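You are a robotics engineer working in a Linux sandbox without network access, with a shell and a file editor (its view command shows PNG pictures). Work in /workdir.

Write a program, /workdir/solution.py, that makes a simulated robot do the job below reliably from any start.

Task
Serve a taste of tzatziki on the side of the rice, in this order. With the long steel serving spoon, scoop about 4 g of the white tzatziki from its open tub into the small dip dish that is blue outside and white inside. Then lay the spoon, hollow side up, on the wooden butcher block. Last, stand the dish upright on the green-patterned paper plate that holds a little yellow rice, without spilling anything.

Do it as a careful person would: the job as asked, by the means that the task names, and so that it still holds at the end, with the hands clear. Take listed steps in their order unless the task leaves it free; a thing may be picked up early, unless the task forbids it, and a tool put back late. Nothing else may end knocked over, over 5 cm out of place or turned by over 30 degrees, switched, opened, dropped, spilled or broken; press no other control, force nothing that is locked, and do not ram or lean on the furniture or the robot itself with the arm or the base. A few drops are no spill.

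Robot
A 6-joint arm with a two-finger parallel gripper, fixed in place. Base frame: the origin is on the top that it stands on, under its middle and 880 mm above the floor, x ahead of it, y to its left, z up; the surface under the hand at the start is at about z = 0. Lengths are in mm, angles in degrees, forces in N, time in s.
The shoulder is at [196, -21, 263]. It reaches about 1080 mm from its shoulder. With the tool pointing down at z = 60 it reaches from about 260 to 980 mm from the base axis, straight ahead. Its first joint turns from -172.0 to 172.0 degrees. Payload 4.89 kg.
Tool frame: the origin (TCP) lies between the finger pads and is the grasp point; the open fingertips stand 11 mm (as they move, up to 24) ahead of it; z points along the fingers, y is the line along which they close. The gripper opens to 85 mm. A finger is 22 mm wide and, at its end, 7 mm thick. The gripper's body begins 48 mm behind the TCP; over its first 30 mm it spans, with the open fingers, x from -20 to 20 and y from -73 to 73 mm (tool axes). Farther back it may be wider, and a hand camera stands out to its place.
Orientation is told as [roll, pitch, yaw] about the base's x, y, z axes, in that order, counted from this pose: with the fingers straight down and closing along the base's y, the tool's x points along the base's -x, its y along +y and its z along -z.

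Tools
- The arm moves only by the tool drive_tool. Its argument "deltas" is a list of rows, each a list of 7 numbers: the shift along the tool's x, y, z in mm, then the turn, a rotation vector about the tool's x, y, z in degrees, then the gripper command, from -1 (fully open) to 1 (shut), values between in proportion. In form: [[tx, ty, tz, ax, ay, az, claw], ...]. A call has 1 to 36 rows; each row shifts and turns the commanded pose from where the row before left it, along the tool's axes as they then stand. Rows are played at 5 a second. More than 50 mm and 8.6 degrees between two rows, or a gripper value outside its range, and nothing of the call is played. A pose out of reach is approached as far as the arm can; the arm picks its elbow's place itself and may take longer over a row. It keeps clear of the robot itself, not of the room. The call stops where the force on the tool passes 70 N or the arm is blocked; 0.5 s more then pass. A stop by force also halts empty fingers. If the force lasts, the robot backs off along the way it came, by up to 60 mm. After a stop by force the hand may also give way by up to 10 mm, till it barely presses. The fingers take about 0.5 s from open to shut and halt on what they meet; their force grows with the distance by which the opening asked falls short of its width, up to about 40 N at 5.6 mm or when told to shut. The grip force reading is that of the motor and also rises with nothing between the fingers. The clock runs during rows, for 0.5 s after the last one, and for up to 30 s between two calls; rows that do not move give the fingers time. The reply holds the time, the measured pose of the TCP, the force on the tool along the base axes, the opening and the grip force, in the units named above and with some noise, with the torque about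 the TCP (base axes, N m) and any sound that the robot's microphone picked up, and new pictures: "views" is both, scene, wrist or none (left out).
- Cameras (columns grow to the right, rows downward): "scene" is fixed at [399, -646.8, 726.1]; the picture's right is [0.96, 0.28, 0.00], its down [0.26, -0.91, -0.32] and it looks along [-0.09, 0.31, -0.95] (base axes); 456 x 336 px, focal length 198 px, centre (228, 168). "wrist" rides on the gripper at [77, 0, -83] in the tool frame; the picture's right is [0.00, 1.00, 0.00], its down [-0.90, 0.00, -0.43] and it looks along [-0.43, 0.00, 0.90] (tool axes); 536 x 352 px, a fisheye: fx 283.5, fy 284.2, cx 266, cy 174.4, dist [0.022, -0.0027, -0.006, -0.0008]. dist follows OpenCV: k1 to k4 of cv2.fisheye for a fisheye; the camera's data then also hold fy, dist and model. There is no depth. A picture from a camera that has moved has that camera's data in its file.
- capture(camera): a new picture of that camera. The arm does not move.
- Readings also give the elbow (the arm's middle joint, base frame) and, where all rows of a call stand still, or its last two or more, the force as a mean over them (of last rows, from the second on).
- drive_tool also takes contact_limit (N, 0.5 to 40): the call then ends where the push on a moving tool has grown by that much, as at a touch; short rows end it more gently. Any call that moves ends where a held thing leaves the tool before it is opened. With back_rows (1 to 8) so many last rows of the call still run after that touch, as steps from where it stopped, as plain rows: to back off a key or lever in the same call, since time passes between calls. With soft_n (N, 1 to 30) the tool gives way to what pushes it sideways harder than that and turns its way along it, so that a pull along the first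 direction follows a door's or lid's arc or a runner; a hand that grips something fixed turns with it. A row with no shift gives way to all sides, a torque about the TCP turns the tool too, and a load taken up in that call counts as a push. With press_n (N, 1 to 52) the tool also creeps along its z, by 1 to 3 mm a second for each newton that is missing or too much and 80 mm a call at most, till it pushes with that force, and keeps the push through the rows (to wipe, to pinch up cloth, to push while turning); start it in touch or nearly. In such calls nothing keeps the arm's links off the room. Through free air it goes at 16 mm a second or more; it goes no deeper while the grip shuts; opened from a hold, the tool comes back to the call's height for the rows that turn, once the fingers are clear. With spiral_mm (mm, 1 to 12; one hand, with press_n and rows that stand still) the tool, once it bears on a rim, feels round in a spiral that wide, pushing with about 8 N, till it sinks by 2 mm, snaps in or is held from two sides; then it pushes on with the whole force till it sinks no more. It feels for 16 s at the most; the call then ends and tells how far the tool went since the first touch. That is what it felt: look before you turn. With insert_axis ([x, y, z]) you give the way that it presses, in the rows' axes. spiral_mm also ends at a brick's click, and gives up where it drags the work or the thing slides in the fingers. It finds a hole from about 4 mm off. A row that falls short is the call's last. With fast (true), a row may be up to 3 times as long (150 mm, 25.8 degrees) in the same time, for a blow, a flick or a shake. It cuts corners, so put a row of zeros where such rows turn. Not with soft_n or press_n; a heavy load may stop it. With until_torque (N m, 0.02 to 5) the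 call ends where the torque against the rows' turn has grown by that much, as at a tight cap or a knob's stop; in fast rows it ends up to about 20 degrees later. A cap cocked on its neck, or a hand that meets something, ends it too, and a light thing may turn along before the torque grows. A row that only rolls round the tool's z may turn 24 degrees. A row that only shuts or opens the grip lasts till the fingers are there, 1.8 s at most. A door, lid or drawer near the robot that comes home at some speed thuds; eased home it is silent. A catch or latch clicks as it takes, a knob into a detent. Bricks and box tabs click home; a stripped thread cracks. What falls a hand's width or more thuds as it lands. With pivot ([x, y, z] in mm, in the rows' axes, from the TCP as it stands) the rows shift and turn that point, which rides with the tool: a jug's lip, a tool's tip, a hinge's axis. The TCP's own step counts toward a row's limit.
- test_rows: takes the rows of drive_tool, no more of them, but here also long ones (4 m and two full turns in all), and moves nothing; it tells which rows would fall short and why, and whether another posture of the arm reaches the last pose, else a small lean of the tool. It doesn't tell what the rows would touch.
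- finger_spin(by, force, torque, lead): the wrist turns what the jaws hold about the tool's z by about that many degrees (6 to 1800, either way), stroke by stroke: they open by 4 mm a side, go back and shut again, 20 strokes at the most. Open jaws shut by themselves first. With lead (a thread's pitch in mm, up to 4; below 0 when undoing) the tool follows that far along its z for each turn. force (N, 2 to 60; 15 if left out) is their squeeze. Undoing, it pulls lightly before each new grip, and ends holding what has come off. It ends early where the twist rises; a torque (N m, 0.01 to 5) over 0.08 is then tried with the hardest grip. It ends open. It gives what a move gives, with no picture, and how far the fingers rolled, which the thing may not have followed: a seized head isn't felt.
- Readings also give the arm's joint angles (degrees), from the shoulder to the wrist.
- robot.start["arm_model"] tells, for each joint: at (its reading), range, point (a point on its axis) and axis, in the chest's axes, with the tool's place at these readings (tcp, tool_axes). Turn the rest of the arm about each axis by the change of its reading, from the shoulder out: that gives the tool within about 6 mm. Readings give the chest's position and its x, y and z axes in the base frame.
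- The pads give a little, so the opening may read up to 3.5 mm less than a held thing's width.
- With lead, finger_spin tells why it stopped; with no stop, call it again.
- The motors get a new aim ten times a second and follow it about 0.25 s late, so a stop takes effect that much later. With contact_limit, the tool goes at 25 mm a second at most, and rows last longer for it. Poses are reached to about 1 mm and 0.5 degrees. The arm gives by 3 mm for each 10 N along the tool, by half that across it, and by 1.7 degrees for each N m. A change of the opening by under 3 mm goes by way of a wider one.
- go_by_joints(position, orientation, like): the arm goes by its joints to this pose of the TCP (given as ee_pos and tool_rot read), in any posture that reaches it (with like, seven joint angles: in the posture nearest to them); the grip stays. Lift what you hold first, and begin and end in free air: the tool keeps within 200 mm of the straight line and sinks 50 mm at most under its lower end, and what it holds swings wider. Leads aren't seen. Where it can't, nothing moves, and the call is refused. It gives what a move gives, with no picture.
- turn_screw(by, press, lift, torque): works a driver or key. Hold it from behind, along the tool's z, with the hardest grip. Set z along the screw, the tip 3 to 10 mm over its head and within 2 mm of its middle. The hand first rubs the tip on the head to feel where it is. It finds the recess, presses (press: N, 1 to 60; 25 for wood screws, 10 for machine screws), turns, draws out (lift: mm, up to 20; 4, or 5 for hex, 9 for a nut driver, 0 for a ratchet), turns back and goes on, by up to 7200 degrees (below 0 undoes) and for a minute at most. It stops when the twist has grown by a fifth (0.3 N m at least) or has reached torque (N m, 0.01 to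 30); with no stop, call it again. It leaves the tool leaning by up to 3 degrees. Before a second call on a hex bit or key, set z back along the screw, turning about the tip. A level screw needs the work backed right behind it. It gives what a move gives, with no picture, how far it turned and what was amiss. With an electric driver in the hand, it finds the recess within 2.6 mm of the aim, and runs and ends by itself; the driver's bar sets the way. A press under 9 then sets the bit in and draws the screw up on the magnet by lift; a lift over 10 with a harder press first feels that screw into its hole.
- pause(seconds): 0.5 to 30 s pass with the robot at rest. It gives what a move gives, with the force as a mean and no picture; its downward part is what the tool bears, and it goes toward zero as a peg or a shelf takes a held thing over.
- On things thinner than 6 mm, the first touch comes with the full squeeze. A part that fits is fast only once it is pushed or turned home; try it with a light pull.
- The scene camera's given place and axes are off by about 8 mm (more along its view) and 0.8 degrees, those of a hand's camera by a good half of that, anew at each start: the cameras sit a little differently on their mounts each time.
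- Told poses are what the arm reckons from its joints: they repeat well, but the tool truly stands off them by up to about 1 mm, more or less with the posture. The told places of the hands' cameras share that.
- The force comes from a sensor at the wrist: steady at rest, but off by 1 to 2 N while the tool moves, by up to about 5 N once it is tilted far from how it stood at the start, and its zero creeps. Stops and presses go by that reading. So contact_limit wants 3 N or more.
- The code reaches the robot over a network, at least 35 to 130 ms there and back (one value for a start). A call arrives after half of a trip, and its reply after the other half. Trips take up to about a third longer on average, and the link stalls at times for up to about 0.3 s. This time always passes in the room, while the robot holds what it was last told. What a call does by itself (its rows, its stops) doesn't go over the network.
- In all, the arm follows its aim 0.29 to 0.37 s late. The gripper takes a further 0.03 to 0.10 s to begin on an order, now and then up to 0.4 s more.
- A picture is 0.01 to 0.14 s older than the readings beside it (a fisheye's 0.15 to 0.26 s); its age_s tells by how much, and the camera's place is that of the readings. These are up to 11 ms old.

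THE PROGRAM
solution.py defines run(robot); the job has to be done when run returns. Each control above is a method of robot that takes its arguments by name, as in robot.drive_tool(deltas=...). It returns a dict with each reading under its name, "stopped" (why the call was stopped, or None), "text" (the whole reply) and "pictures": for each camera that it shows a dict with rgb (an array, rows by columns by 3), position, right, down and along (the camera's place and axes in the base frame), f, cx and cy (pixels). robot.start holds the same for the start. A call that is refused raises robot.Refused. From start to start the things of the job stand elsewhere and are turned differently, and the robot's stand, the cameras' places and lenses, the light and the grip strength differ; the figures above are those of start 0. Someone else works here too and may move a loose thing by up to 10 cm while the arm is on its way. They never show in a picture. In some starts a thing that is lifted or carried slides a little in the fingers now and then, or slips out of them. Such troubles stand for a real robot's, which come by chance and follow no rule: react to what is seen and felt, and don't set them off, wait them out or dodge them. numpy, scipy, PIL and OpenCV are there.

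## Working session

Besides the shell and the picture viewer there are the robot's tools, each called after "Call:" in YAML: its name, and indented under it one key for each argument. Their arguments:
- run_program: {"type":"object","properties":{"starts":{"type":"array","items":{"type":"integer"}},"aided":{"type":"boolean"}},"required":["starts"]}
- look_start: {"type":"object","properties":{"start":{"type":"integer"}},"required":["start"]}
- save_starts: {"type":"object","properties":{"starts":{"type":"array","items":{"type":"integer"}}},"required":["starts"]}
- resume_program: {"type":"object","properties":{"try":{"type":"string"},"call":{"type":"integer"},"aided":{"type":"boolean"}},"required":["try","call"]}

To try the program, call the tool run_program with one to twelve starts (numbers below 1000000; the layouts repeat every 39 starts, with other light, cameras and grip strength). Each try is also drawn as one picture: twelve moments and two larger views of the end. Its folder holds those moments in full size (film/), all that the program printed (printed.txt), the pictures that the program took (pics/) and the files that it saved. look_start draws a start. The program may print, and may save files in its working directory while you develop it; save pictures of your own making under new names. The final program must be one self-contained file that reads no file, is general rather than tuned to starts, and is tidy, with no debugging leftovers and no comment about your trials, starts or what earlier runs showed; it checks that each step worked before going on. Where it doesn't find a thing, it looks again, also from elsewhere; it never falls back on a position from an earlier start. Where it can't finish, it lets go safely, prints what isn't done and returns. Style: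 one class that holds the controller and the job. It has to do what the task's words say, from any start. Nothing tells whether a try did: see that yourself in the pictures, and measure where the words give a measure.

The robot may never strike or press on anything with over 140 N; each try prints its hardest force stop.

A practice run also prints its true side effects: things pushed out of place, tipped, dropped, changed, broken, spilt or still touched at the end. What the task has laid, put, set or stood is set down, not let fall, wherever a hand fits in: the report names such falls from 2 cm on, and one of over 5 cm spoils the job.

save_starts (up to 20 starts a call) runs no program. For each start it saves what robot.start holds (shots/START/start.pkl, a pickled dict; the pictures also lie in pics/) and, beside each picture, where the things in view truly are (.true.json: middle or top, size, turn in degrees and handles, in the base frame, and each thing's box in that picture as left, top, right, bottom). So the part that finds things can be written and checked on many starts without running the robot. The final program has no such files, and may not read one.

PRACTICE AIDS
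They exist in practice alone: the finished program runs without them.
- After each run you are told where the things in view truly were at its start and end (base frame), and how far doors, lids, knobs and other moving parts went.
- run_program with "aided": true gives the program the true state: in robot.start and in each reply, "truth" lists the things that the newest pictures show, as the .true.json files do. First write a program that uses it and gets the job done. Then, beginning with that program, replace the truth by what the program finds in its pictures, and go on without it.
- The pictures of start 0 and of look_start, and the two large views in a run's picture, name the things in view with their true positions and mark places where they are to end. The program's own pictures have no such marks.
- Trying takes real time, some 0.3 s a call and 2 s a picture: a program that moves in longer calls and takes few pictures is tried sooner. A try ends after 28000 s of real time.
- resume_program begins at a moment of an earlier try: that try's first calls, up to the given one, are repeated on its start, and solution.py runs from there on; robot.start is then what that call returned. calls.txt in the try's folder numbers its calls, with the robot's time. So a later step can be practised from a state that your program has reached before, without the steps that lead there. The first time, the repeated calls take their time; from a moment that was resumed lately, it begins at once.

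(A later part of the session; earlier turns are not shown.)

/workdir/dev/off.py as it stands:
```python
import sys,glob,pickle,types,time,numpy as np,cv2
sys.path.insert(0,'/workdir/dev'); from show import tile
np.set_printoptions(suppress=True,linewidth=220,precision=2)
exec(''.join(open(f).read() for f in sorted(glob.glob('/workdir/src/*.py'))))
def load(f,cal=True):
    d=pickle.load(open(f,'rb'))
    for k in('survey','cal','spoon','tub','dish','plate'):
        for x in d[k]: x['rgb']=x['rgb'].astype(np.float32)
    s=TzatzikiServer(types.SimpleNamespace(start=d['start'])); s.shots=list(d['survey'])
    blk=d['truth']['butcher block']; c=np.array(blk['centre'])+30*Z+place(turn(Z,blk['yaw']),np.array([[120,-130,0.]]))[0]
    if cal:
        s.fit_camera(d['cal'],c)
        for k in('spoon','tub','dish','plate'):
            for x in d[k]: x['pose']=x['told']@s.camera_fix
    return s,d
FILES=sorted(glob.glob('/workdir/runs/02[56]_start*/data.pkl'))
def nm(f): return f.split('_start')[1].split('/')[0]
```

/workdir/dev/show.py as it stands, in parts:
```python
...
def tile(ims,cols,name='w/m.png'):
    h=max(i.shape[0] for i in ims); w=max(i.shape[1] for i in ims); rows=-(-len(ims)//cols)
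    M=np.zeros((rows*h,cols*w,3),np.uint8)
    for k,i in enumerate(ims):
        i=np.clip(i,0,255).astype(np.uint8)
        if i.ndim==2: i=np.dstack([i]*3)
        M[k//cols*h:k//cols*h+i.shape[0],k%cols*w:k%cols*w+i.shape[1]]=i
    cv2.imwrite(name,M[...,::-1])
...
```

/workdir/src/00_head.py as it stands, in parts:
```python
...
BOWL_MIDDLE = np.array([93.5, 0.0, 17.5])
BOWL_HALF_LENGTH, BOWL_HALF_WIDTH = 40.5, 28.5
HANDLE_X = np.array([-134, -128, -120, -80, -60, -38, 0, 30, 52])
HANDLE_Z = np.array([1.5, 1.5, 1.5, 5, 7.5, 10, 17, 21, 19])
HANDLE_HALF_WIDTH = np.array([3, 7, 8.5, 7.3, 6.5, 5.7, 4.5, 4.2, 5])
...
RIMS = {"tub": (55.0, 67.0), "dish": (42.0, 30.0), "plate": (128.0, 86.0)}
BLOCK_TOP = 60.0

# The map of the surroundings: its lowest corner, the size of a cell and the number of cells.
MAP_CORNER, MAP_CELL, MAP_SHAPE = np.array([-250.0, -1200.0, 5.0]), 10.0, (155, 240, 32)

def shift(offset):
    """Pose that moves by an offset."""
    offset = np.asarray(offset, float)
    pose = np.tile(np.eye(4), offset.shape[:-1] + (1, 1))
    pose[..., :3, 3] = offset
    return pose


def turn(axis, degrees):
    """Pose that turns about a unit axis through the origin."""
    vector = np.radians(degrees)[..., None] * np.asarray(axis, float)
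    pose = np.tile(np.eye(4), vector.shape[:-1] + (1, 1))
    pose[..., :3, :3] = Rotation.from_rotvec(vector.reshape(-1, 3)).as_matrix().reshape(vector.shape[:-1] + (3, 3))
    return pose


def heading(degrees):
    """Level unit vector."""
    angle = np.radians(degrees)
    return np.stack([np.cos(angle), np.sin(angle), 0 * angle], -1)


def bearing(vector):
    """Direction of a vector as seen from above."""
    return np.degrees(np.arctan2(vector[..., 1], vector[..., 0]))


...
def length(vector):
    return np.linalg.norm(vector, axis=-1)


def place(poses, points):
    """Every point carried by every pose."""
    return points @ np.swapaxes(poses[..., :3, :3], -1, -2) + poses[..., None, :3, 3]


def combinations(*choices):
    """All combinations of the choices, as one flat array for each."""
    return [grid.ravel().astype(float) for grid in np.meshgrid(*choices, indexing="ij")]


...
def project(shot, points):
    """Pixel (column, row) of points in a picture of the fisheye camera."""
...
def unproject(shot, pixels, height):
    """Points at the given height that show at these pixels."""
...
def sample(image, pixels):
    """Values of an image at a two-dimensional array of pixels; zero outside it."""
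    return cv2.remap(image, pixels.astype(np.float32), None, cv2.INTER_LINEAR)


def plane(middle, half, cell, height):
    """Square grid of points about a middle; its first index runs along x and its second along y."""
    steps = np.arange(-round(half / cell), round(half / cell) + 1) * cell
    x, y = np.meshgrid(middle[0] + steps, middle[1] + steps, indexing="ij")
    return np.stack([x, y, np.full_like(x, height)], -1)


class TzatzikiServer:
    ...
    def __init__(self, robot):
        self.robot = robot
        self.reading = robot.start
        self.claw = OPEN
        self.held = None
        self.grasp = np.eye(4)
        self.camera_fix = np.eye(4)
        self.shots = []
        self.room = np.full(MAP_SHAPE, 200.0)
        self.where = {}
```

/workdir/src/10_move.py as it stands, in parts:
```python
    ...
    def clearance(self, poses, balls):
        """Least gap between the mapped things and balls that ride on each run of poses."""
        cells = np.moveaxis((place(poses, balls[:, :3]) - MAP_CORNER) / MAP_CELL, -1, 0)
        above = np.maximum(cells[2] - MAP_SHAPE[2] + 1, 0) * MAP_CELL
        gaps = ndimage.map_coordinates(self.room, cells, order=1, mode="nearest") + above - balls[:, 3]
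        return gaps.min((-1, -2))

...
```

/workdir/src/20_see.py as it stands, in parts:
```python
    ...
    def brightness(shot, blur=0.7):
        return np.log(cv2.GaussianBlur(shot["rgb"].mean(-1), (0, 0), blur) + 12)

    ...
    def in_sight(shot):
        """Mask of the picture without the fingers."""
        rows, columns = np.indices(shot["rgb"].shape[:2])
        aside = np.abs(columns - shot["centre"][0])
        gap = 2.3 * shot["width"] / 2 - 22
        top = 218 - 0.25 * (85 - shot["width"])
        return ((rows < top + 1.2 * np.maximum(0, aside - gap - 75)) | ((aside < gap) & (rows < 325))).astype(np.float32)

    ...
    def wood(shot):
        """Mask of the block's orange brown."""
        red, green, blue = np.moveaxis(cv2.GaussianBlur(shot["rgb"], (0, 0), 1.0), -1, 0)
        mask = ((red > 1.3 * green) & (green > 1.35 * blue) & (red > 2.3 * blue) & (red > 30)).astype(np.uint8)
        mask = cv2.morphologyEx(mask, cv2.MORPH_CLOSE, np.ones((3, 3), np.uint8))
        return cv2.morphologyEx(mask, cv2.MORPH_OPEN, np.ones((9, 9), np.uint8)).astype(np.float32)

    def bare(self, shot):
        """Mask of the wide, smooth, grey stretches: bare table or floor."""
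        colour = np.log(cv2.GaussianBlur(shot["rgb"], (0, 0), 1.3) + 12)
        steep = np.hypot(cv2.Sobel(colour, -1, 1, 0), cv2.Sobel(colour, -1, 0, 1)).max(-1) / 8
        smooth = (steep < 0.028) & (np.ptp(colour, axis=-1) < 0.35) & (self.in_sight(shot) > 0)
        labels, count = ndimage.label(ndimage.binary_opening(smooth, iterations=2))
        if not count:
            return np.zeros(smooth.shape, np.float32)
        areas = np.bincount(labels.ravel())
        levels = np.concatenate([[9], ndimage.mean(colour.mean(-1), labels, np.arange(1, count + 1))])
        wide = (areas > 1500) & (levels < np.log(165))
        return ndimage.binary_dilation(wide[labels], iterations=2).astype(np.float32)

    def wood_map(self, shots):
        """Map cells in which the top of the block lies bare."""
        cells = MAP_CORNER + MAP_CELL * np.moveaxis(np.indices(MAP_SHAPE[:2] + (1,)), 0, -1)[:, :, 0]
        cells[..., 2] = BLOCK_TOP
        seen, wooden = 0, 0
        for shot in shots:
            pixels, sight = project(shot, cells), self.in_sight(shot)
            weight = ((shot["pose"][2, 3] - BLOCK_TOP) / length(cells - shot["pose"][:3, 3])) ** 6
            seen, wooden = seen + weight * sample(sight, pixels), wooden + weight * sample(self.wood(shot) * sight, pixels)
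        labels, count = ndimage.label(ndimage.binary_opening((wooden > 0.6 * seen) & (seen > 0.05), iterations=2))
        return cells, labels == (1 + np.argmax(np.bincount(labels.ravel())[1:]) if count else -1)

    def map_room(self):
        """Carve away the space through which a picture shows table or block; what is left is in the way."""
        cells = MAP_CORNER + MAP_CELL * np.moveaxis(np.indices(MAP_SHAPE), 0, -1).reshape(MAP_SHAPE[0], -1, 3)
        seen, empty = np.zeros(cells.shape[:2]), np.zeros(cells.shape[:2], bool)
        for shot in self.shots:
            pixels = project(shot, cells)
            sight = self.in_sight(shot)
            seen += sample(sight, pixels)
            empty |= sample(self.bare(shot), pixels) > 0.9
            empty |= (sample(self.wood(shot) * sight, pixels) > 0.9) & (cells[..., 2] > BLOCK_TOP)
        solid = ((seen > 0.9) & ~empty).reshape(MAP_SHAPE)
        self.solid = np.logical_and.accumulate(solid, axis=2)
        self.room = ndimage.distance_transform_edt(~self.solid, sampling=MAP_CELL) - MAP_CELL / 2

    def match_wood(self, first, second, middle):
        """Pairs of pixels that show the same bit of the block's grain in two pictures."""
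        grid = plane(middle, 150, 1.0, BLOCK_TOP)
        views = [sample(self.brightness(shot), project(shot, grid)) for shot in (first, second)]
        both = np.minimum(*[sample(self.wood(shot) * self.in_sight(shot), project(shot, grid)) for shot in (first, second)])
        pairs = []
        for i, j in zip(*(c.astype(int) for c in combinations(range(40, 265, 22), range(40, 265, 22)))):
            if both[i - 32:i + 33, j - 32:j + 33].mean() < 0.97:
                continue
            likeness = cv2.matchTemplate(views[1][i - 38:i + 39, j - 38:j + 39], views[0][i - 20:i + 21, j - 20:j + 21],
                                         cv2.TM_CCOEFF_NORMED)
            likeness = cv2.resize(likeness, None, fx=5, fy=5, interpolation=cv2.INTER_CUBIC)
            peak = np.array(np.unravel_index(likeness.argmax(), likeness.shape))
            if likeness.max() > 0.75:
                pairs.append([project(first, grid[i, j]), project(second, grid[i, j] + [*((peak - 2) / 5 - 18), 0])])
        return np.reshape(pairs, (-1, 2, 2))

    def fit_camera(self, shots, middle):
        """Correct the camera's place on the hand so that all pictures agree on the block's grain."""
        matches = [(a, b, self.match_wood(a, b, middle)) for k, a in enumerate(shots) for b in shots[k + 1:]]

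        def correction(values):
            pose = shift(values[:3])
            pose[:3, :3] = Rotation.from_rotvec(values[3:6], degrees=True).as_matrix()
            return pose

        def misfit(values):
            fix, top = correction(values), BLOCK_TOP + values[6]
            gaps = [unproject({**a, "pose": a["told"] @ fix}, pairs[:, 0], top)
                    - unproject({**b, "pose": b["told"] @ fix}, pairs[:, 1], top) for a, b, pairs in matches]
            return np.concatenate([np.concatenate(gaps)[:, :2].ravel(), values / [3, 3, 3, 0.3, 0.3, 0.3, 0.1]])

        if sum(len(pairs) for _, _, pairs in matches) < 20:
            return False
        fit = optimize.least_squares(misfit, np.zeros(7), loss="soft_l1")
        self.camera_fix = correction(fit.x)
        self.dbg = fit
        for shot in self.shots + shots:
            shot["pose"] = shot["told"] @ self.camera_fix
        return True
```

View /workdir/w/m.png

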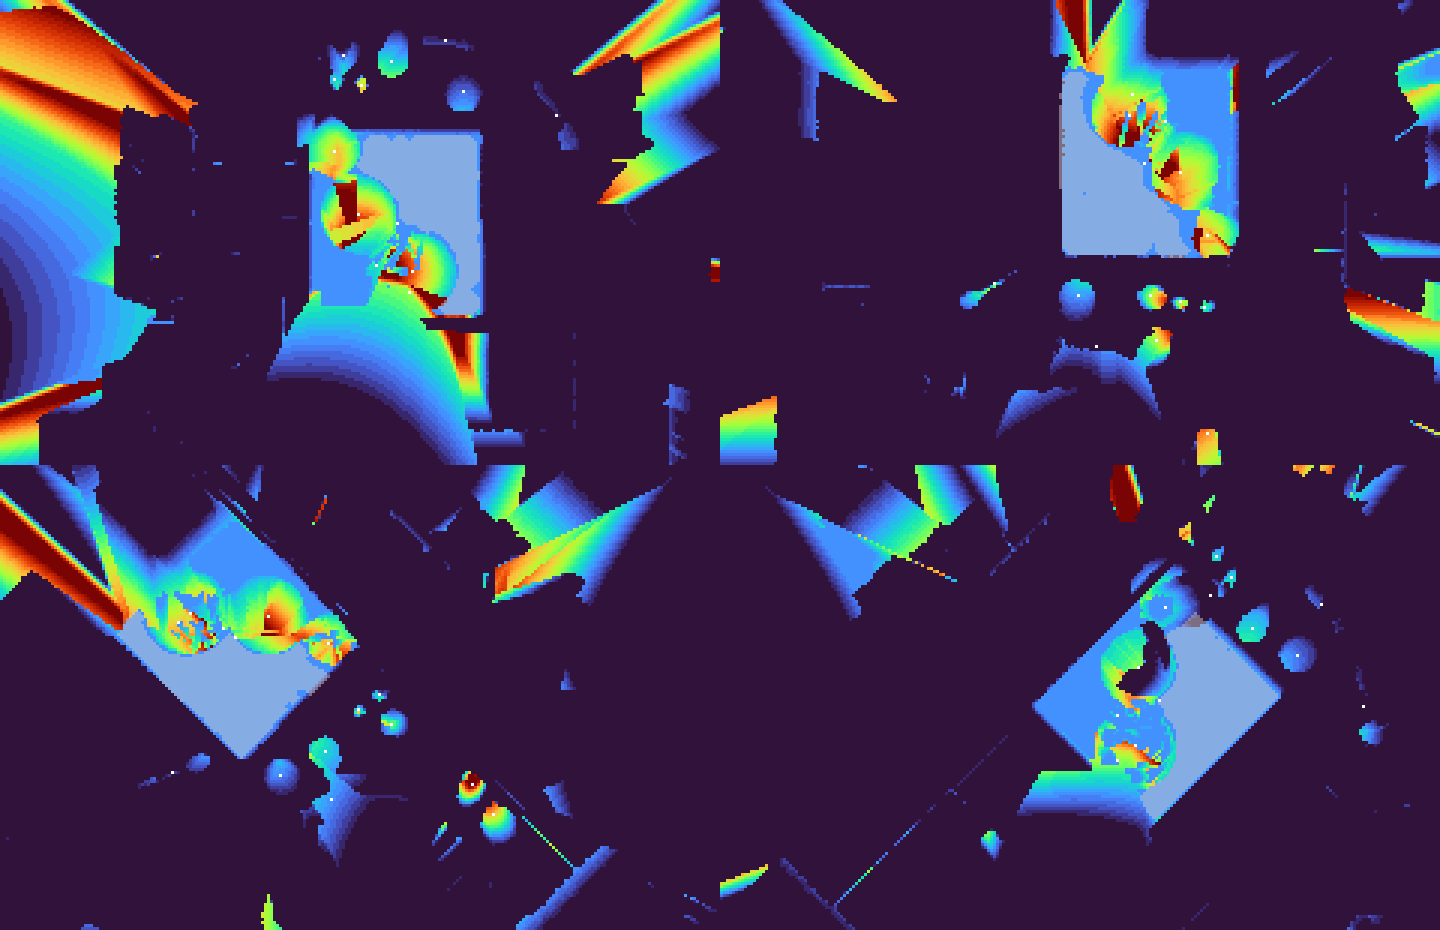

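```bash
cd /workdir; python - <<'E'
s=open('src/20_see.py').read()
a=s.index('    def bare(self'); b=s.index('    def match_wood')
s=s[:a]+'''    def bare(self, shot):
        """Mask of the wide, smooth, grey stretches: bare table or floor."""
        colour = np.log(cv2.GaussianBlur(shot["rgb"], (0, 0), 1.3) + 12)
        steep = np.hypot(cv2.Sobel(colour, -1, 1, 0), cv2.Sobel(colour, -1, 0, 1)).max(-1) / 8
        smooth = (steep < 0.024) & (np.ptp(colour, axis=-1) < 0.35) & (self.in_sight(shot) > 0)
        labels, _ = ndimage.label(ndimage.binary_opening(smooth, iterations=3))
        areas = np.bincount(labels.ravel())
        levels = np.bincount(labels.ravel(), colour.mean(-1).ravel()) / np.maximum(areas, 1)
        areas[0] = 0
        wide = (areas > 2500) & (levels < levels[areas.argmax()] + 0.4)
        return ndimage.binary_dilation(wide[labels], iterations=2).astype(np.float32)

    def map_block(self):
        """Mark the map's cells that lie within the block, and those in which its top lies bare."""
        cells = MAP_CELLS + BLOCK_TOP * Z
        seen, wooden = 0, 0
        for shot in self.shots:
            pixels, sight = project(shot, cells), self.in_sight(shot)
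            weight = ((shot["pose"][2, 3] - BLOCK_TOP) / length(cells - shot["pose"][:3, 3])) ** 6
            seen = seen + weight * sample(sight, pixels)
            wooden = wooden + weight * sample(self.wood(shot) * sight, pixels)
        wooden = ndimage.binary_opening((wooden > 0.6 * seen) & (seen > 0.03), iterations=2)
        labels, _ = ndimage.label(wooden)
        areas = np.bincount(labels.ravel()) * MAP_CELL ** 2
        areas[0] = 0
        if areas.max() < 200 ** 2:
            return False
        self.free_wood = labels == areas.argmax()
        near = length(cells - cells[self.free_wood].mean(0)) < 560
        outline = cv2.boxPoints(cv2.minAreaRect(np.argwhere((areas[labels] > 60 ** 2) & near)[:, ::-1].astype(np.float32)))
        self.block = cv2.fillPoly(np.zeros(MAP_SHAPE, np.uint8), [outline.round().astype(np.int32)], 1) > 0
        self.wooden = wooden
        return True

    def map_heights(self):
        """Carve away the space through which a picture shows table or block; what is left stands in the way."""
        levels = np.arange(0.5, MAP_LEVELS) * MAP_CELL
        cells = (MAP_CELLS[:, :, None] + levels[:, None] * Z).reshape(MAP_SHAPE[0], -1, 3)
        seen, empty = np.zeros(cells.shape[:2]), np.zeros(cells.shape[:2], bool)
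        for shot in self.shots:
            pixels, sight = project(shot, cells), self.in_sight(shot)
            seen += sample(sight, pixels)
            empty |= sample(self.bare(shot), pixels) > 0.9
            empty |= (sample(self.wood(shot) * sight, pixels) > 0.9) & (cells[..., 2] > BLOCK_TOP)
        solid = (~empty & (seen > np.where(cells[..., 2] < 40, 0.9, 1.9))).reshape(MAP_SHAPE + (MAP_LEVELS,))
        heights = np.logical_and.accumulate(solid, axis=2).sum(2) * MAP_CELL
        laden = ndimage.binary_opening(self.block & ~self.wooden, iterations=3)
        heights[ndimage.binary_dilation(self.block, iterations=6)] = np.minimum(heights, LADEN_TOP)[ndimage.binary_dilation(self.block, iterations=6)]
        heights[self.block] = np.where(laden, np.maximum(heights, BLOCK_TOP + 45), BLOCK_TOP)[self.block]
        self.heights = heights

    def map_room(self, without=()):
        """Work out how far each point of the map is from the things, but for those that are being handled."""
        heights = self.heights.copy()
        for name, middle in self.where.items():
            if name in RIMS:
                radius, top = RIMS[name]
                heights[length(MAP_CELLS[..., :2] - middle[:2]) < radius + 4] = top if name not in without else 0
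        solid = heights[..., None] > np.arange(0.5, MAP_LEVELS) * MAP_CELL
        self.room = ndimage.distance_transform_edt(~solid, sampling=MAP_CELL) - MAP_CELL / 2

'''+s[b:]
open('src/20_see.py','w').write(s)
s=open('src/00_head.py').read()
a=s.index('# The map of the'); b=s.index('\n\ndef shift')
s=s[:a]+'''# The map of the surroundings: square cells, and levels of the same size above each.
MAP_CELL, MAP_SHAPE, MAP_LEVELS = 10.0, (160, 240), 32
MAP_CELLS = np.dstack([*(MAP_CELL * np.indices(MAP_SHAPE)), np.zeros(MAP_SHAPE)]) - [250, 1200, 0]
'''+s[b:]
s=s.replace('BLOCK_TOP = 60.0','BLOCK_TOP, LADEN_TOP = 60.0, 160.0').replace('np.full(MAP_SHAPE, 200.0)','np.full(MAP_SHAPE + (MAP_LEVELS,), 200.0)')
open('src/00_head.py','w').write(s)
s=open('src/10_move.py').read()
s=s.replace("(place(poses, balls[:, :3]) - MAP_CORNER) / MAP_CELL, -1, 0)","(place(poses, balls[:, :3]) - MAP_CELLS[0, 0]) / MAP_CELL - Z / 2, -1, 0)").replace('MAP_SHAPE[2]','MAP_LEVELS')
open('src/10_move.py','w').write(s)
E
cat > src/30_find.py <<'E'
    # ---------------------------------------------------------------- seeing: the things of the job

    def top_view(self, shot, grid):
        """Brightness of a picture laid on a level grid, and how well each point of it is seen."""
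        pixels = project(shot, grid)
        steepness = (shot["pose"][2, 3] - grid[..., 2]) / length(grid - shot["pose"][:3, 3])
        sight = sample(cv2.erode(self.in_sight(shot), np.ones((7, 7)), borderValue=0), pixels)
        return sample(self.brightness(shot), pixels), (sight * (steepness > 0.45) * steepness ** 3).astype(np.float32)

    def find_rim(self, name, shots, middle, reach, cell):
        """Middle of the best ring of the thing's size that is bright within, and how clear it is (up to 1)."""
        radius, top = RIMS[name]
        grid = plane(middle, reach + radius, cell, top)
        spokes = plane([0, 0], radius + 3 * cell, cell, 0)
        ring = np.exp(-0.5 * ((length(spokes) - radius) / (0.7 * cell)) ** 2).astype(np.float32)
        ring /= ring.sum()
        outward = (spokes / np.maximum(length(spokes), 1)[..., None]).astype(np.float32)
        total, weight = 0, 0
        for shot in shots:
            view, sight = self.top_view(shot, grid)
            slopes = np.stack(np.gradient(view), -1)
            slopes *= (sight / (length(slopes) + 0.012 * cell))[..., None]
            total = total - sum(cv2.filter2D(slopes[..., k], -1, ring * outward[..., k], borderType=0) for k in (0, 1))
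            weight = weight + cv2.filter2D(sight, -1, ring, borderType=0)
        score = total / (weight + 0.15)
        best = np.unravel_index(score.argmax(), score.shape)
        return grid[best] * [1, 1, 0], score[best]

    def fit_rim(self, name, shots, middle):
        """The ring's middle to a fraction of a pixel."""
        radius, top = RIMS[name]
        spokes, steps = heading(np.arange(0, 360, 4.0)), np.arange(-5, 5.1, 0.25)
        for _ in range(2):
            points, weights = [], []
            rays = middle + top * Z + spokes[:, None] * (radius + steps)[:, None]
            for shot in shots:
                view, sight = self.top_view(shot, rays)
                fall = -np.gradient(ndimage.gaussian_filter1d(view, 2, axis=1), axis=1)
                points.append(rays[np.arange(len(spokes)), fall.argmax(1), :2])
                weights.append((sight.min(1) > 0) * np.clip(fall.max(1) / 0.02, 0, 1))
            points, weights = np.concatenate(points), np.concatenate(weights)
            fit = optimize.least_squares(lambda c: weights * (length(points - c) - radius), middle[:2], loss="cauchy", f_scale=0.7)
            middle = np.append(fit.x, 0)
        self.dbg = np.median((length(points - fit.x) - radius)[weights > .5])
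        return middle

    def find_spoon(self, shots, middle, reach, cell, level=0.0):
        """Pose in which the spoon's shape best covers something that stands out from the ground, and how well."""
        grid = plane(middle, reach + 140, cell, level + 13)
        total, weight = 0, 1e-3
        for shot in shots:
            view, sight = self.top_view(shot, grid)
            ground = cv2.medianBlur((40 * view).astype(np.uint8), 2 * round(55 / cell) + 1) / 40
            total = total + sight * np.clip((np.abs(view - ground) - 0.05) / 0.25, 0, 1)
            weight = weight + sight
        odd = (total / (weight + 0.05)).astype(np.float32)
        best = (-np.inf, None)
        for yaw in np.arange(0, 360, cell):
            x, y, _ = np.moveaxis(plane([0, 0], 155, cell, 0) @ turn(Z, yaw)[:3, :3], -1, 0)
            bowl = np.hypot((x - BOWL_MIDDLE[0]) / BOWL_HALF_LENGTH, y / BOWL_HALF_WIDTH)
            aside = np.abs(y) - np.interp(x, HANDLE_X, HANDLE_HALF_WIDTH)
            along = (x > HANDLE_X[0]) & (x < HANDLE_X[-1])
            parts = [(0.5, bowl < 1), (0.5, along & (aside < 0)), (-0.6, (bowl > 1.2) & (bowl < 1.5) & (x > 65)),
                     (-0.6, (x > -152) & (x < 42) & (aside < 18) & ((aside > 6) | (x < -140)))]
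            score = cv2.filter2D(odd, -1, sum(share * part / part.sum() for share, part in parts).astype(np.float32), borderType=0)
            spot = np.unravel_index(score.argmax(), score.shape)
            if score[spot] > best[0]:
                best = (score[spot], shift([*grid[spot][:2], level]) @ turn(Z, yaw))
        return best[1], best[0]

    @staticmethod
    def spoon_outline():
        """Points on the spoon's edge, with the level directions that lead off it."""
        around = np.radians(np.arange(-160, 161, 5))
        rim = np.column_stack([np.cos(around), np.sin(around), 0 * around])
        across = rim / [BOWL_HALF_LENGTH, BOWL_HALF_WIDTH, 1]
        points, normals = [BOWL_MIDDLE + rim * [BOWL_HALF_LENGTH, BOWL_HALF_WIDTH, 0]], [across / length(across)[:, None]]
        x = np.arange(-122, 46, 6.0)
        for side in (-1, 1):
            points.append(np.column_stack([x, side * np.interp(x, HANDLE_X, HANDLE_HALF_WIDTH), np.interp(x, HANDLE_X, HANDLE_Z)]))
            normals.append(np.tile(side * Y, (len(x), 1)))
        return np.concatenate(points), np.concatenate(normals)

    def edge_match(self, shots, poses, points, normals):
        """For each pose of the spoon, how much of its outline lies on edges in the pictures (up to 1)."""
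        total, weight = 0, 1e-6
        for shot in shots:
            inside, outside = (project(shot, place(poses, points + step * normals)) for step in (-0.9, 0.9))
            image, sight = self.brightness(shot), sample(self.in_sight(shot), outside)
            step = np.abs(sample(image, inside) - sample(image, outside))
            total, weight = total + (sight * step / (step + 0.15)).sum(-1), weight + sight.sum(-1)
        return total / np.maximum(weight, 0.5 * len(points))

    def fit_spoon(self, shots, pose):
        """Lay the spoon's outline on its edges in the pictures."""
        for span, count in ((7.0, 11), (1.4, 7)):
            x, y, yaw = combinations(*[np.linspace(-span, span, count)] * 3)
            poses = pose @ shift(np.column_stack([x, y, 0 * x])) @ turn(Z, yaw / 2.2)
            score = self.edge_match(shots, poses, *self.spoon_outline())
            pose = poses[score.argmax()]
        return pose, score.max()

E
cat > /tmp/a.py <<'E'
exec(open('dev/off.py').read())
ims=[]
for f in FILES:
    s,d=load(f); t=time.time(); s.map_block(); mid=MAP_CELLS[s.block].mean(0); out='%3s'%nm(f)
    for k in('tub','dish','plate'):
        tr=np.array(d[k+'_true']['centre'])[:2]
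        c,sc=s.find_rim(k,d['survey'],mid,800,3.0); c2,sc2=s.find_rim(k,d[k],np.r_[tr,0]+[40,-30,0],130,1.5); c3=s.fit_rim(k,d[k],c2)
        out+=' |%s %3d %.2f %.2f (%4.1f %4.1f) r%4.1f'%(k[0],length(c[:2]-tr),sc,sc2,*(c3[:2]-tr),s.dbg)
    tr=d['spoon_true']; T=shift([*tr['centre'][:2],0])@turn(Z,tr['yaw'])
    def err(P): E=np.linalg.inv(T)@P; return '(%.1f %.1f %.1f)'%(E[0,3],E[1,3],bearing(E[:3,0]))
    t=time.time(); P,sc=s.find_spoon(d['survey'],mid,800,5.0); t=time.time()-t; P2,sc2=s.find_spoon(d['spoon'],T[:3,3]+[40,30,0],130,3.0); P3,sc3=s.fit_spoon(d['spoon'],P2)
    print(out,'|',err(P),'%.2f'%sc,err(P2),'%.2f'%sc2,err(P3),'%.2f'%sc3,round(t,1))
E
python /tmp/a.py
```

```text
  1 |t   3 0.57 0.28 ( 1.1 -0.2) r 1.5 |d   4 0.54 0.68 (-0.3  1.8) r 0.7 |p   2 0.55 0.66 (-3.6 -1.1) r 0.8 | (5.1 2.8 0.0) 0.46 (5.1 2.8 0.0) 0.50 (5.1 1.0 0.6) 0.51 0.9
 37 |t   6 0.35 0.67 (-2.1 -1.2) r-0.9 |d 167 0.48 0.74 (-0.1 -1.1) r-1.1 |p   1 0.51 0.46 (-3.0 -0.1) r-2.1 | (641.6 -559.6 65.0) 0.38 (5.8 0.6 2.0) 0.62 (-1.7 0.4 -0.3) 0.47 0.7
 39 |t   2 0.58 0.49 ( 0.2  2.0) r 1.1 |d   1 0.54 0.77 ( 0.1  1.0) r 0.2 |p   1 0.64 0.72 ( 1.2  0.0) r 0.2 | (7.2 -0.4 -2.0) 0.44 (1.9 0.4 -2.0) 0.58 (0.5 0.0 -0.9) 0.50 0.7
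 40 |t 312 0.64 0.35 (-6.3 -2.1) r-0.5 |d 152 0.48 0.36 (-0.6 -3.8) r 1.4 |p  13 0.26 0.32 (-7.5  4.0) r 0.7 | (-683.9 -540.5 -30.0) 0.40 (11.8 2.4 0.0) 0.41 (10.4 -0.4 0.0) 0.48 0.7
 42 |t   2 0.52 0.72 ( 0.2 -0.4) r 0.0 |d   1 0.48 0.81 ( 0.1 -0.4) r-0.2 |p   1 0.55 0.64 ( 0.5 -0.8) r-1.0 | (7.3 -0.4 3.0) 0.50 (4.6 -2.0 1.0) 0.56 (0.3 -0.7 1.0) 0.51 1.3
 43 |t   2 0.58 0.72 ( 0.2 -1.5) r-0.5 |d   3 0.67 0.78 ( 0.5 -0.2) r-0.7 |p   0 0.58 0.55 (-1.3 -2.9) r-1.3 | (2.9 -1.1 6.0) 0.37 (-5.5 -2.0 0.0) 0.42 (-0.8 -0.6 0.6) 0.42 0.7
 48 |t   2 0.63 0.63 (-0.3  0.3) r 0.7 |d   1 0.71 0.78 (-0.2  0.3) r 0.0 |p   2 0.61 0.73 (-0.8 -1.1) r-0.3 | (5.7 -0.8 -1.0) 0.42 (-1.8 -0.8 0.0) 0.53 (1.0 0.6 0.2) 0.45 0.7
 49 |t   4 0.54 0.37 ( 1.1  1.9) r-1.8 |d   4 0.53 0.48 ( 0.1  3.3) r-1.9 |p   4 0.24 0.32 (-117.5 -231.1) r-1.4 | (-268.1 -192.9 42.0) 0.39 (-3.0 -0.8 0.0) 0.46 (-3.5 1.0 0.2) 0.42 0.8
 52 |t   1 0.61 0.65 ( 0.4  0.7) r 0.3 |d   2 0.72 0.77 ( 0.4  0.9) r-0.2 |p   2 0.60 0.66 ( 0.0  0.2) r-1.0 | (3.5 1.0 -1.0) 0.44 (1.3 1.5 -2.0) 0.46 (1.7 0.1 -0.3) 0.51 0.7
 53 |t   3 0.55 0.72 (-0.7  0.0) r-0.5 |d   1 0.70 0.78 (-0.8  0.3) r-0.7 |p   2 0.44 0.54 ( 0.2  0.4) r-2.1 | (5.4 0.7 -2.0) 0.44 (3.2 -0.2 2.0) 0.45 (-0.1 -0.3 0.5) 0.43 0.8
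 58 |t   3 0.63 0.53 (-1.1 -0.9) r 1.4 |d   1 0.58 0.80 (-1.1 -1.1) r 0.3 |p   1 0.63 0.68 (-0.2 -0.7) r 0.3 | (-1.8 1.4 4.0) 0.31 (2.0 -0.4 1.0) 0.46 (1.0 0.1 -0.7) 0.48 0.7
 59 |t   2 0.65 0.56 (-0.5 -0.1) r 1.0 |d   3 0.68 0.77 (-0.4  0.3) r 0.2 |p   3 0.61 0.74 (-1.7 -0.9) r-0.0 | (3.2 0.2 2.0) 0.50 (8.5 0.2 1.0) 0.60 (5.7 0.2 0.6) 0.52 0.8
 65 |t   1 0.54 0.74 (-0.5  0.9) r-0.5 |d   2 0.66 0.73 (-0.7  0.9) r-0.5 |p   2 0.49 0.53 ( 0.5  0.5) r-1.6 | (4.7 -4.8 1.0) 0.61 (4.7 -1.6 -1.0) 0.65 (-1.3 -1.5 0.9) 0.54 0.7
 73 |t   5 0.55 0.54 ( 2.3 -2.9) r 1.3 |d   3 0.57 0.78 ( 0.8 -0.7) r 0.5 |p   3 0.52 0.67 ( 0.3  0.6) r 0.5 | (2.1 7.0 -1.0) 0.40 (5.1 2.9 -1.0) 0.55 (0.4 3.0 -1.2) 0.50 0.9
```

```bash
cd /workdir; cat > /tmp/b.py <<'E'
exec(open('dev/off.py').read())
for f in FILES:
    s,d=load(f,False)
    blk=d['truth']['butcher block']; c=np.array(blk['centre'])+30*Z+place(turn(Z,blk['yaw']),np.array([[120,-130,0.]]))[0]
    shots=d['cal']+d['survey']
    M=[(a,b,s.match_wood(a,b,c)) for k,a in enumerate(d['cal']) for b in shots[k+1:]]
    def mis(v,pri):
        P=shift(v[:3]); P[:3,:3]=Rotation.from_rotvec(v[3:6],degrees=True).as_matrix()
        def F(a): return {**a,'pose':a['told']@P,'focal':a['focal']*(1+v[7]/100),'centre':a['centre']+v[8:10],'dist':a['dist']+[v[10]/100,0,0,0]}
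        g=[unproject(F(a),p[:,0],60+v[6])-unproject(F(b),p[:,1],60+v[6]) for a,b,p in M]
        return np.concatenate([np.concatenate(g)[:,:2].ravel(),v/pri])
    o='%3s %d f%.1f'%(nm(f),sum(len(m[2]) for m in M),shots[0]['focal'][0])
    for pri in ([3,3,3,.3,.3,.3,.3,1e-3,1e-3,1e-3,1e-3],[3,3,3,.3,.3,.3,.3,2,3,3,1]):
        r=optimize.least_squares(mis,np.zeros(11),args=(np.array(pri),),loss='soft_l1'); o+=' | %s %.2f'%(np.round(r.x[:7 if pri[7]<1 else 11],1),np.abs(r.fun[:-11]).mean())
    print(o)
E
python /tmp/b.py
```

```text
  1 1327 f283.5 | [-2.2 -2.6  9.1  0.4 -0.   0.3 -0.6] 0.33 | [-2.2 -2.5  7.4  0.5 -0.1  0.3 -0.6  0.6 -0.1 -0.5 -0.4] 0.29
 37 1472 f283.5 | [-2.3 -5.2 -5.3 -0.2  0.4 -0.1 -1.1] 0.56 | [-2.3 -5.  -6.5  0.6 -0.  -0.2 -1.   0.4 -2.3 -3.5 -0.4] 0.46
 39 1192 f283.5 | [-2.   0.6  3.6 -0.2  0.3  0.2 -0.1] 0.29 | [-2.   0.7  2.9  0.1  0.2  0.2 -0.3  0.3 -0.7 -1.3 -0.2] 0.25
 40 1349 f283.5 | [-0.7 -0.3  5.7  0.1 -0.3  0.6  0.5] 0.54 | [-0.8 -0.9  6.6  0.4 -0.2  0.6  0.   0.2  0.5 -1.8 -0.3] 0.39
 42 1449 f283.5 | [-2.3  0.9 -2.8  0.1 -0.4 -0.2  0.8] 0.52 | [-2.3  0.  -0.9  0.4 -0.8 -0.3  0.3 -0.1 -2.1 -1.7 -0.2] 0.35
 43 1284 f283.5 | [-0.6 -2.  -1.1 -0.3 -0.3  0.1 -0.7] 0.32 | [-0.2 -2.1 -0.9 -0.  -0.7  0.1 -0.9  0.1 -1.7 -1.3 -0.2] 0.27
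 48 1375 f283.5 | [ 2.8 -4.8  3.6  0.  -0.2  0.2 -0.4] 0.42 | [ 2.7 -4.9  3.   0.4 -0.5  0.2 -0.9  0.5 -1.7 -1.7 -0.4] 0.32
 49 1222 f283.5 | [ 3.2 -2.3 -5.5 -0.3 -0.4  0.  -0.8] 0.31 | [ 3.4 -2.3 -4.  -0.1 -0.3  0.  -0.7 -0.4  0.6 -0.7  0.2] 0.28
 52 1365 f283.5 | [ 2.6  3.6  3.2 -0.4 -0.1 -0.5 -0.9] 0.43 | [ 2.6  3.4  2.1 -0.2 -0.  -0.5 -1.   0.5  0.1 -1.  -0.4] 0.39
 53 1224 f283.5 | [-2.  -0.4 -2.3 -0.1 -0.2  0.5 -0.2] 0.30 | [-2.  -0.4 -3.3 -0.2 -0.1  0.5 -0.2  0.3  0.9  0.2 -0.3] 0.28
 58 1204 f283.5 | [-1.9 -3.1  4.  -1.1 -0.4  0.7 -0.4] 0.34 | [-2.1 -3.1  3.2 -0.8 -0.8  0.7 -0.6  0.4 -1.9 -1.1 -0.5] 0.27
 59 1475 f283.5 | [ 2.3  0.4  2.2 -0.1 -0.3  0.4 -0.5] 0.57 | [ 2.5 -0.2  3.7  0.2 -0.4  0.3 -0.7 -0.  -0.5 -2.1 -0.2] 0.41
 65 1506 f283.5 | [ 3.6 -3.6  3.   0.2 -0.5 -0.2  0.2] 0.41 | [ 3.6 -4.2  3.9  0.4 -0.8 -0.3 -0.2  0.1 -1.1 -1.5 -0.2] 0.27
 73 1252 f283.5 | [ 5.  -3.8  4.2 -0.5  0.6  0.1 -0.8] 0.34 | [ 5.3 -3.9  3.7 -0.4  0.6  0.  -1.   0.2  0.4 -0.9 -0.3] 0.32
```

```bash
cd /workdir; python - <<'E'
s=open('src/20_see.py').read()
s=s.replace("for b in shots[k + 1:]]","for b in shots[k + 1:] + self.shots]").replace("0.3, 0.3, 0.3, 0.1])","0.3, 0.3, 0.3, 0.3])")
open('src/20_see.py','w').write(s)
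E
python /tmp/a.py
```

```text
  1 |t   2 0.55 0.64 (-0.1  1.1) r 0.2 |d   0 0.68 0.78 (-0.4  1.4) r-0.5 |p   1 0.55 0.61 (-1.4  0.8) r-1.1 | (5.1 2.8 0.0) 0.46 (1.0 1.7 0.0) 0.50 (1.0 0.8 0.0) 0.51 1.0
 37 |t   2 0.44 0.68 (-0.7 -0.4) r 0.5 |d   1 0.50 0.82 (-0.5 -0.1) r 0.0 |p   1 0.59 0.69 (-0.1  1.0) r 0.0 | (551.9 -633.6 70.0) 0.38 (5.8 0.6 2.0) 0.64 (-0.7 0.4 -0.3) 0.48 0.9
 39 |t   3 0.61 0.64 (-0.3  1.3) r 0.3 |d   1 0.62 0.78 ( 0.1  1.0) r-0.3 |p   1 0.64 0.68 ( 0.1  0.3) r-0.3 | (2.4 -1.5 -2.0) 0.43 (1.9 0.4 -2.0) 0.57 (0.1 -0.4 -0.3) 0.50 1.1
 40 |t   2 0.63 0.55 ( 0.2 -0.7) r 0.8 |d   1 0.70 0.76 (-0.0  0.2) r 0.0 |p   1 0.60 0.75 (-1.5 -1.8) r-0.0 | (-670.2 -536.8 -30.0) 0.42 (1.0 1.7 0.0) 0.45 (1.0 0.8 -0.4) 0.47 0.8
 42 |t   3 0.55 0.59 (-0.7 -0.3) r 1.1 |d   3 0.46 0.80 (-0.2 -0.4) r 0.5 |p   1 0.67 0.74 ( 1.8  0.5) r 0.1 | (7.3 -0.4 3.0) 0.49 (4.6 -2.0 1.0) 0.56 (3.1 -0.6 0.8) 0.51 1.1
 43 |t   1 0.63 0.68 (-0.2 -0.6) r 0.5 |d   1 0.69 0.80 ( 0.0 -0.2) r-0.0 |p   1 0.64 0.68 (-1.0 -0.5) r-0.3 | (6.3 1.1 6.0) 0.41 (-5.5 -2.0 0.0) 0.42 (1.1 -0.6 0.2) 0.43 1.0
 48 |t   2 0.63 0.69 (-0.4  0.6) r 0.5 |d   1 0.71 0.76 ( 0.0  0.5) r-0.0 |p   2 0.60 0.71 (-1.0 -0.9) r-0.7 | (-0.9 1.7 -1.0) 0.41 (-1.8 -0.8 0.0) 0.53 (0.5 0.6 0.4) 0.45 0.7
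 49 |t   1 0.64 0.62 (-0.8  0.5) r 0.5 |d   1 0.71 0.80 (-0.4  1.3) r-0.0 |p   2 0.55 0.72 ( 0.0 -0.9) r-0.5 | (1.2 -0.6 2.0) 0.41 (2.9 -1.2 0.0) 0.47 (0.6 1.2 0.2) 0.46 0.8
 52 |t   1 0.64 0.68 ( 0.5  0.9) r 0.2 |d   3 0.72 0.77 ( 0.6  1.1) r-0.2 |p   1 0.59 0.66 ( 0.1  0.3) r-1.0 | (1.0 2.1 -1.0) 0.45 (1.3 1.5 -2.0) 0.46 (1.3 0.1 -0.1) 0.51 0.7
 53 |t   2 0.59 0.66 (-0.7 -0.2) r 0.5 |d   0 0.73 0.82 (-0.4 -0.1) r-0.0 |p   1 0.59 0.74 (-0.3 -1.7) r-0.0 | (11.0 0.8 -2.0) 0.44 (3.2 -0.2 2.0) 0.46 (-0.6 -0.8 0.3) 0.44 0.8
 58 |t   2 0.65 0.64 (-0.9 -0.0) r 0.5 |d   1 0.64 0.80 (-1.2 -1.1) r-0.2 |p   0 0.61 0.65 (-0.3 -0.5) r-0.5 | (0.2 2.5 4.0) 0.32 (4.9 -1.0 1.0) 0.46 (-0.3 -0.1 -0.9) 0.48 0.8
 59 |t   1 0.66 0.62 (-0.8  0.6) r 0.7 |d   3 0.70 0.77 (-0.2  0.5) r 0.0 |p   3 0.63 0.71 (-1.4 -0.7) r-0.4 | (3.2 0.2 2.0) 0.49 (8.5 0.2 1.0) 0.59 (3.4 0.1 0.4) 0.51 0.7
 65 |t   1 0.57 0.67 (-0.3  1.1) r 0.5 |d   3 0.68 0.77 (-0.1  0.8) r-0.0 |p   3 0.61 0.73 (-1.0 -0.3) r-0.3 | (-0.0 -3.2 1.0) 0.64 (4.7 -1.6 -1.0) 0.66 (0.1 -2.0 0.9) 0.56 1.1
 73 |t   3 0.64 0.68 ( 1.5 -1.8) r 0.3 |d   1 0.70 0.79 ( 0.8 -0.6) r-0.2 |p   1 0.62 0.66 ( 0.5 -0.7) r-0.3 | (8.2 3.0 -1.0) 0.41 (5.1 2.9 -1.0) 0.54 (-0.5 3.0 -0.6) 0.51 0.9
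```

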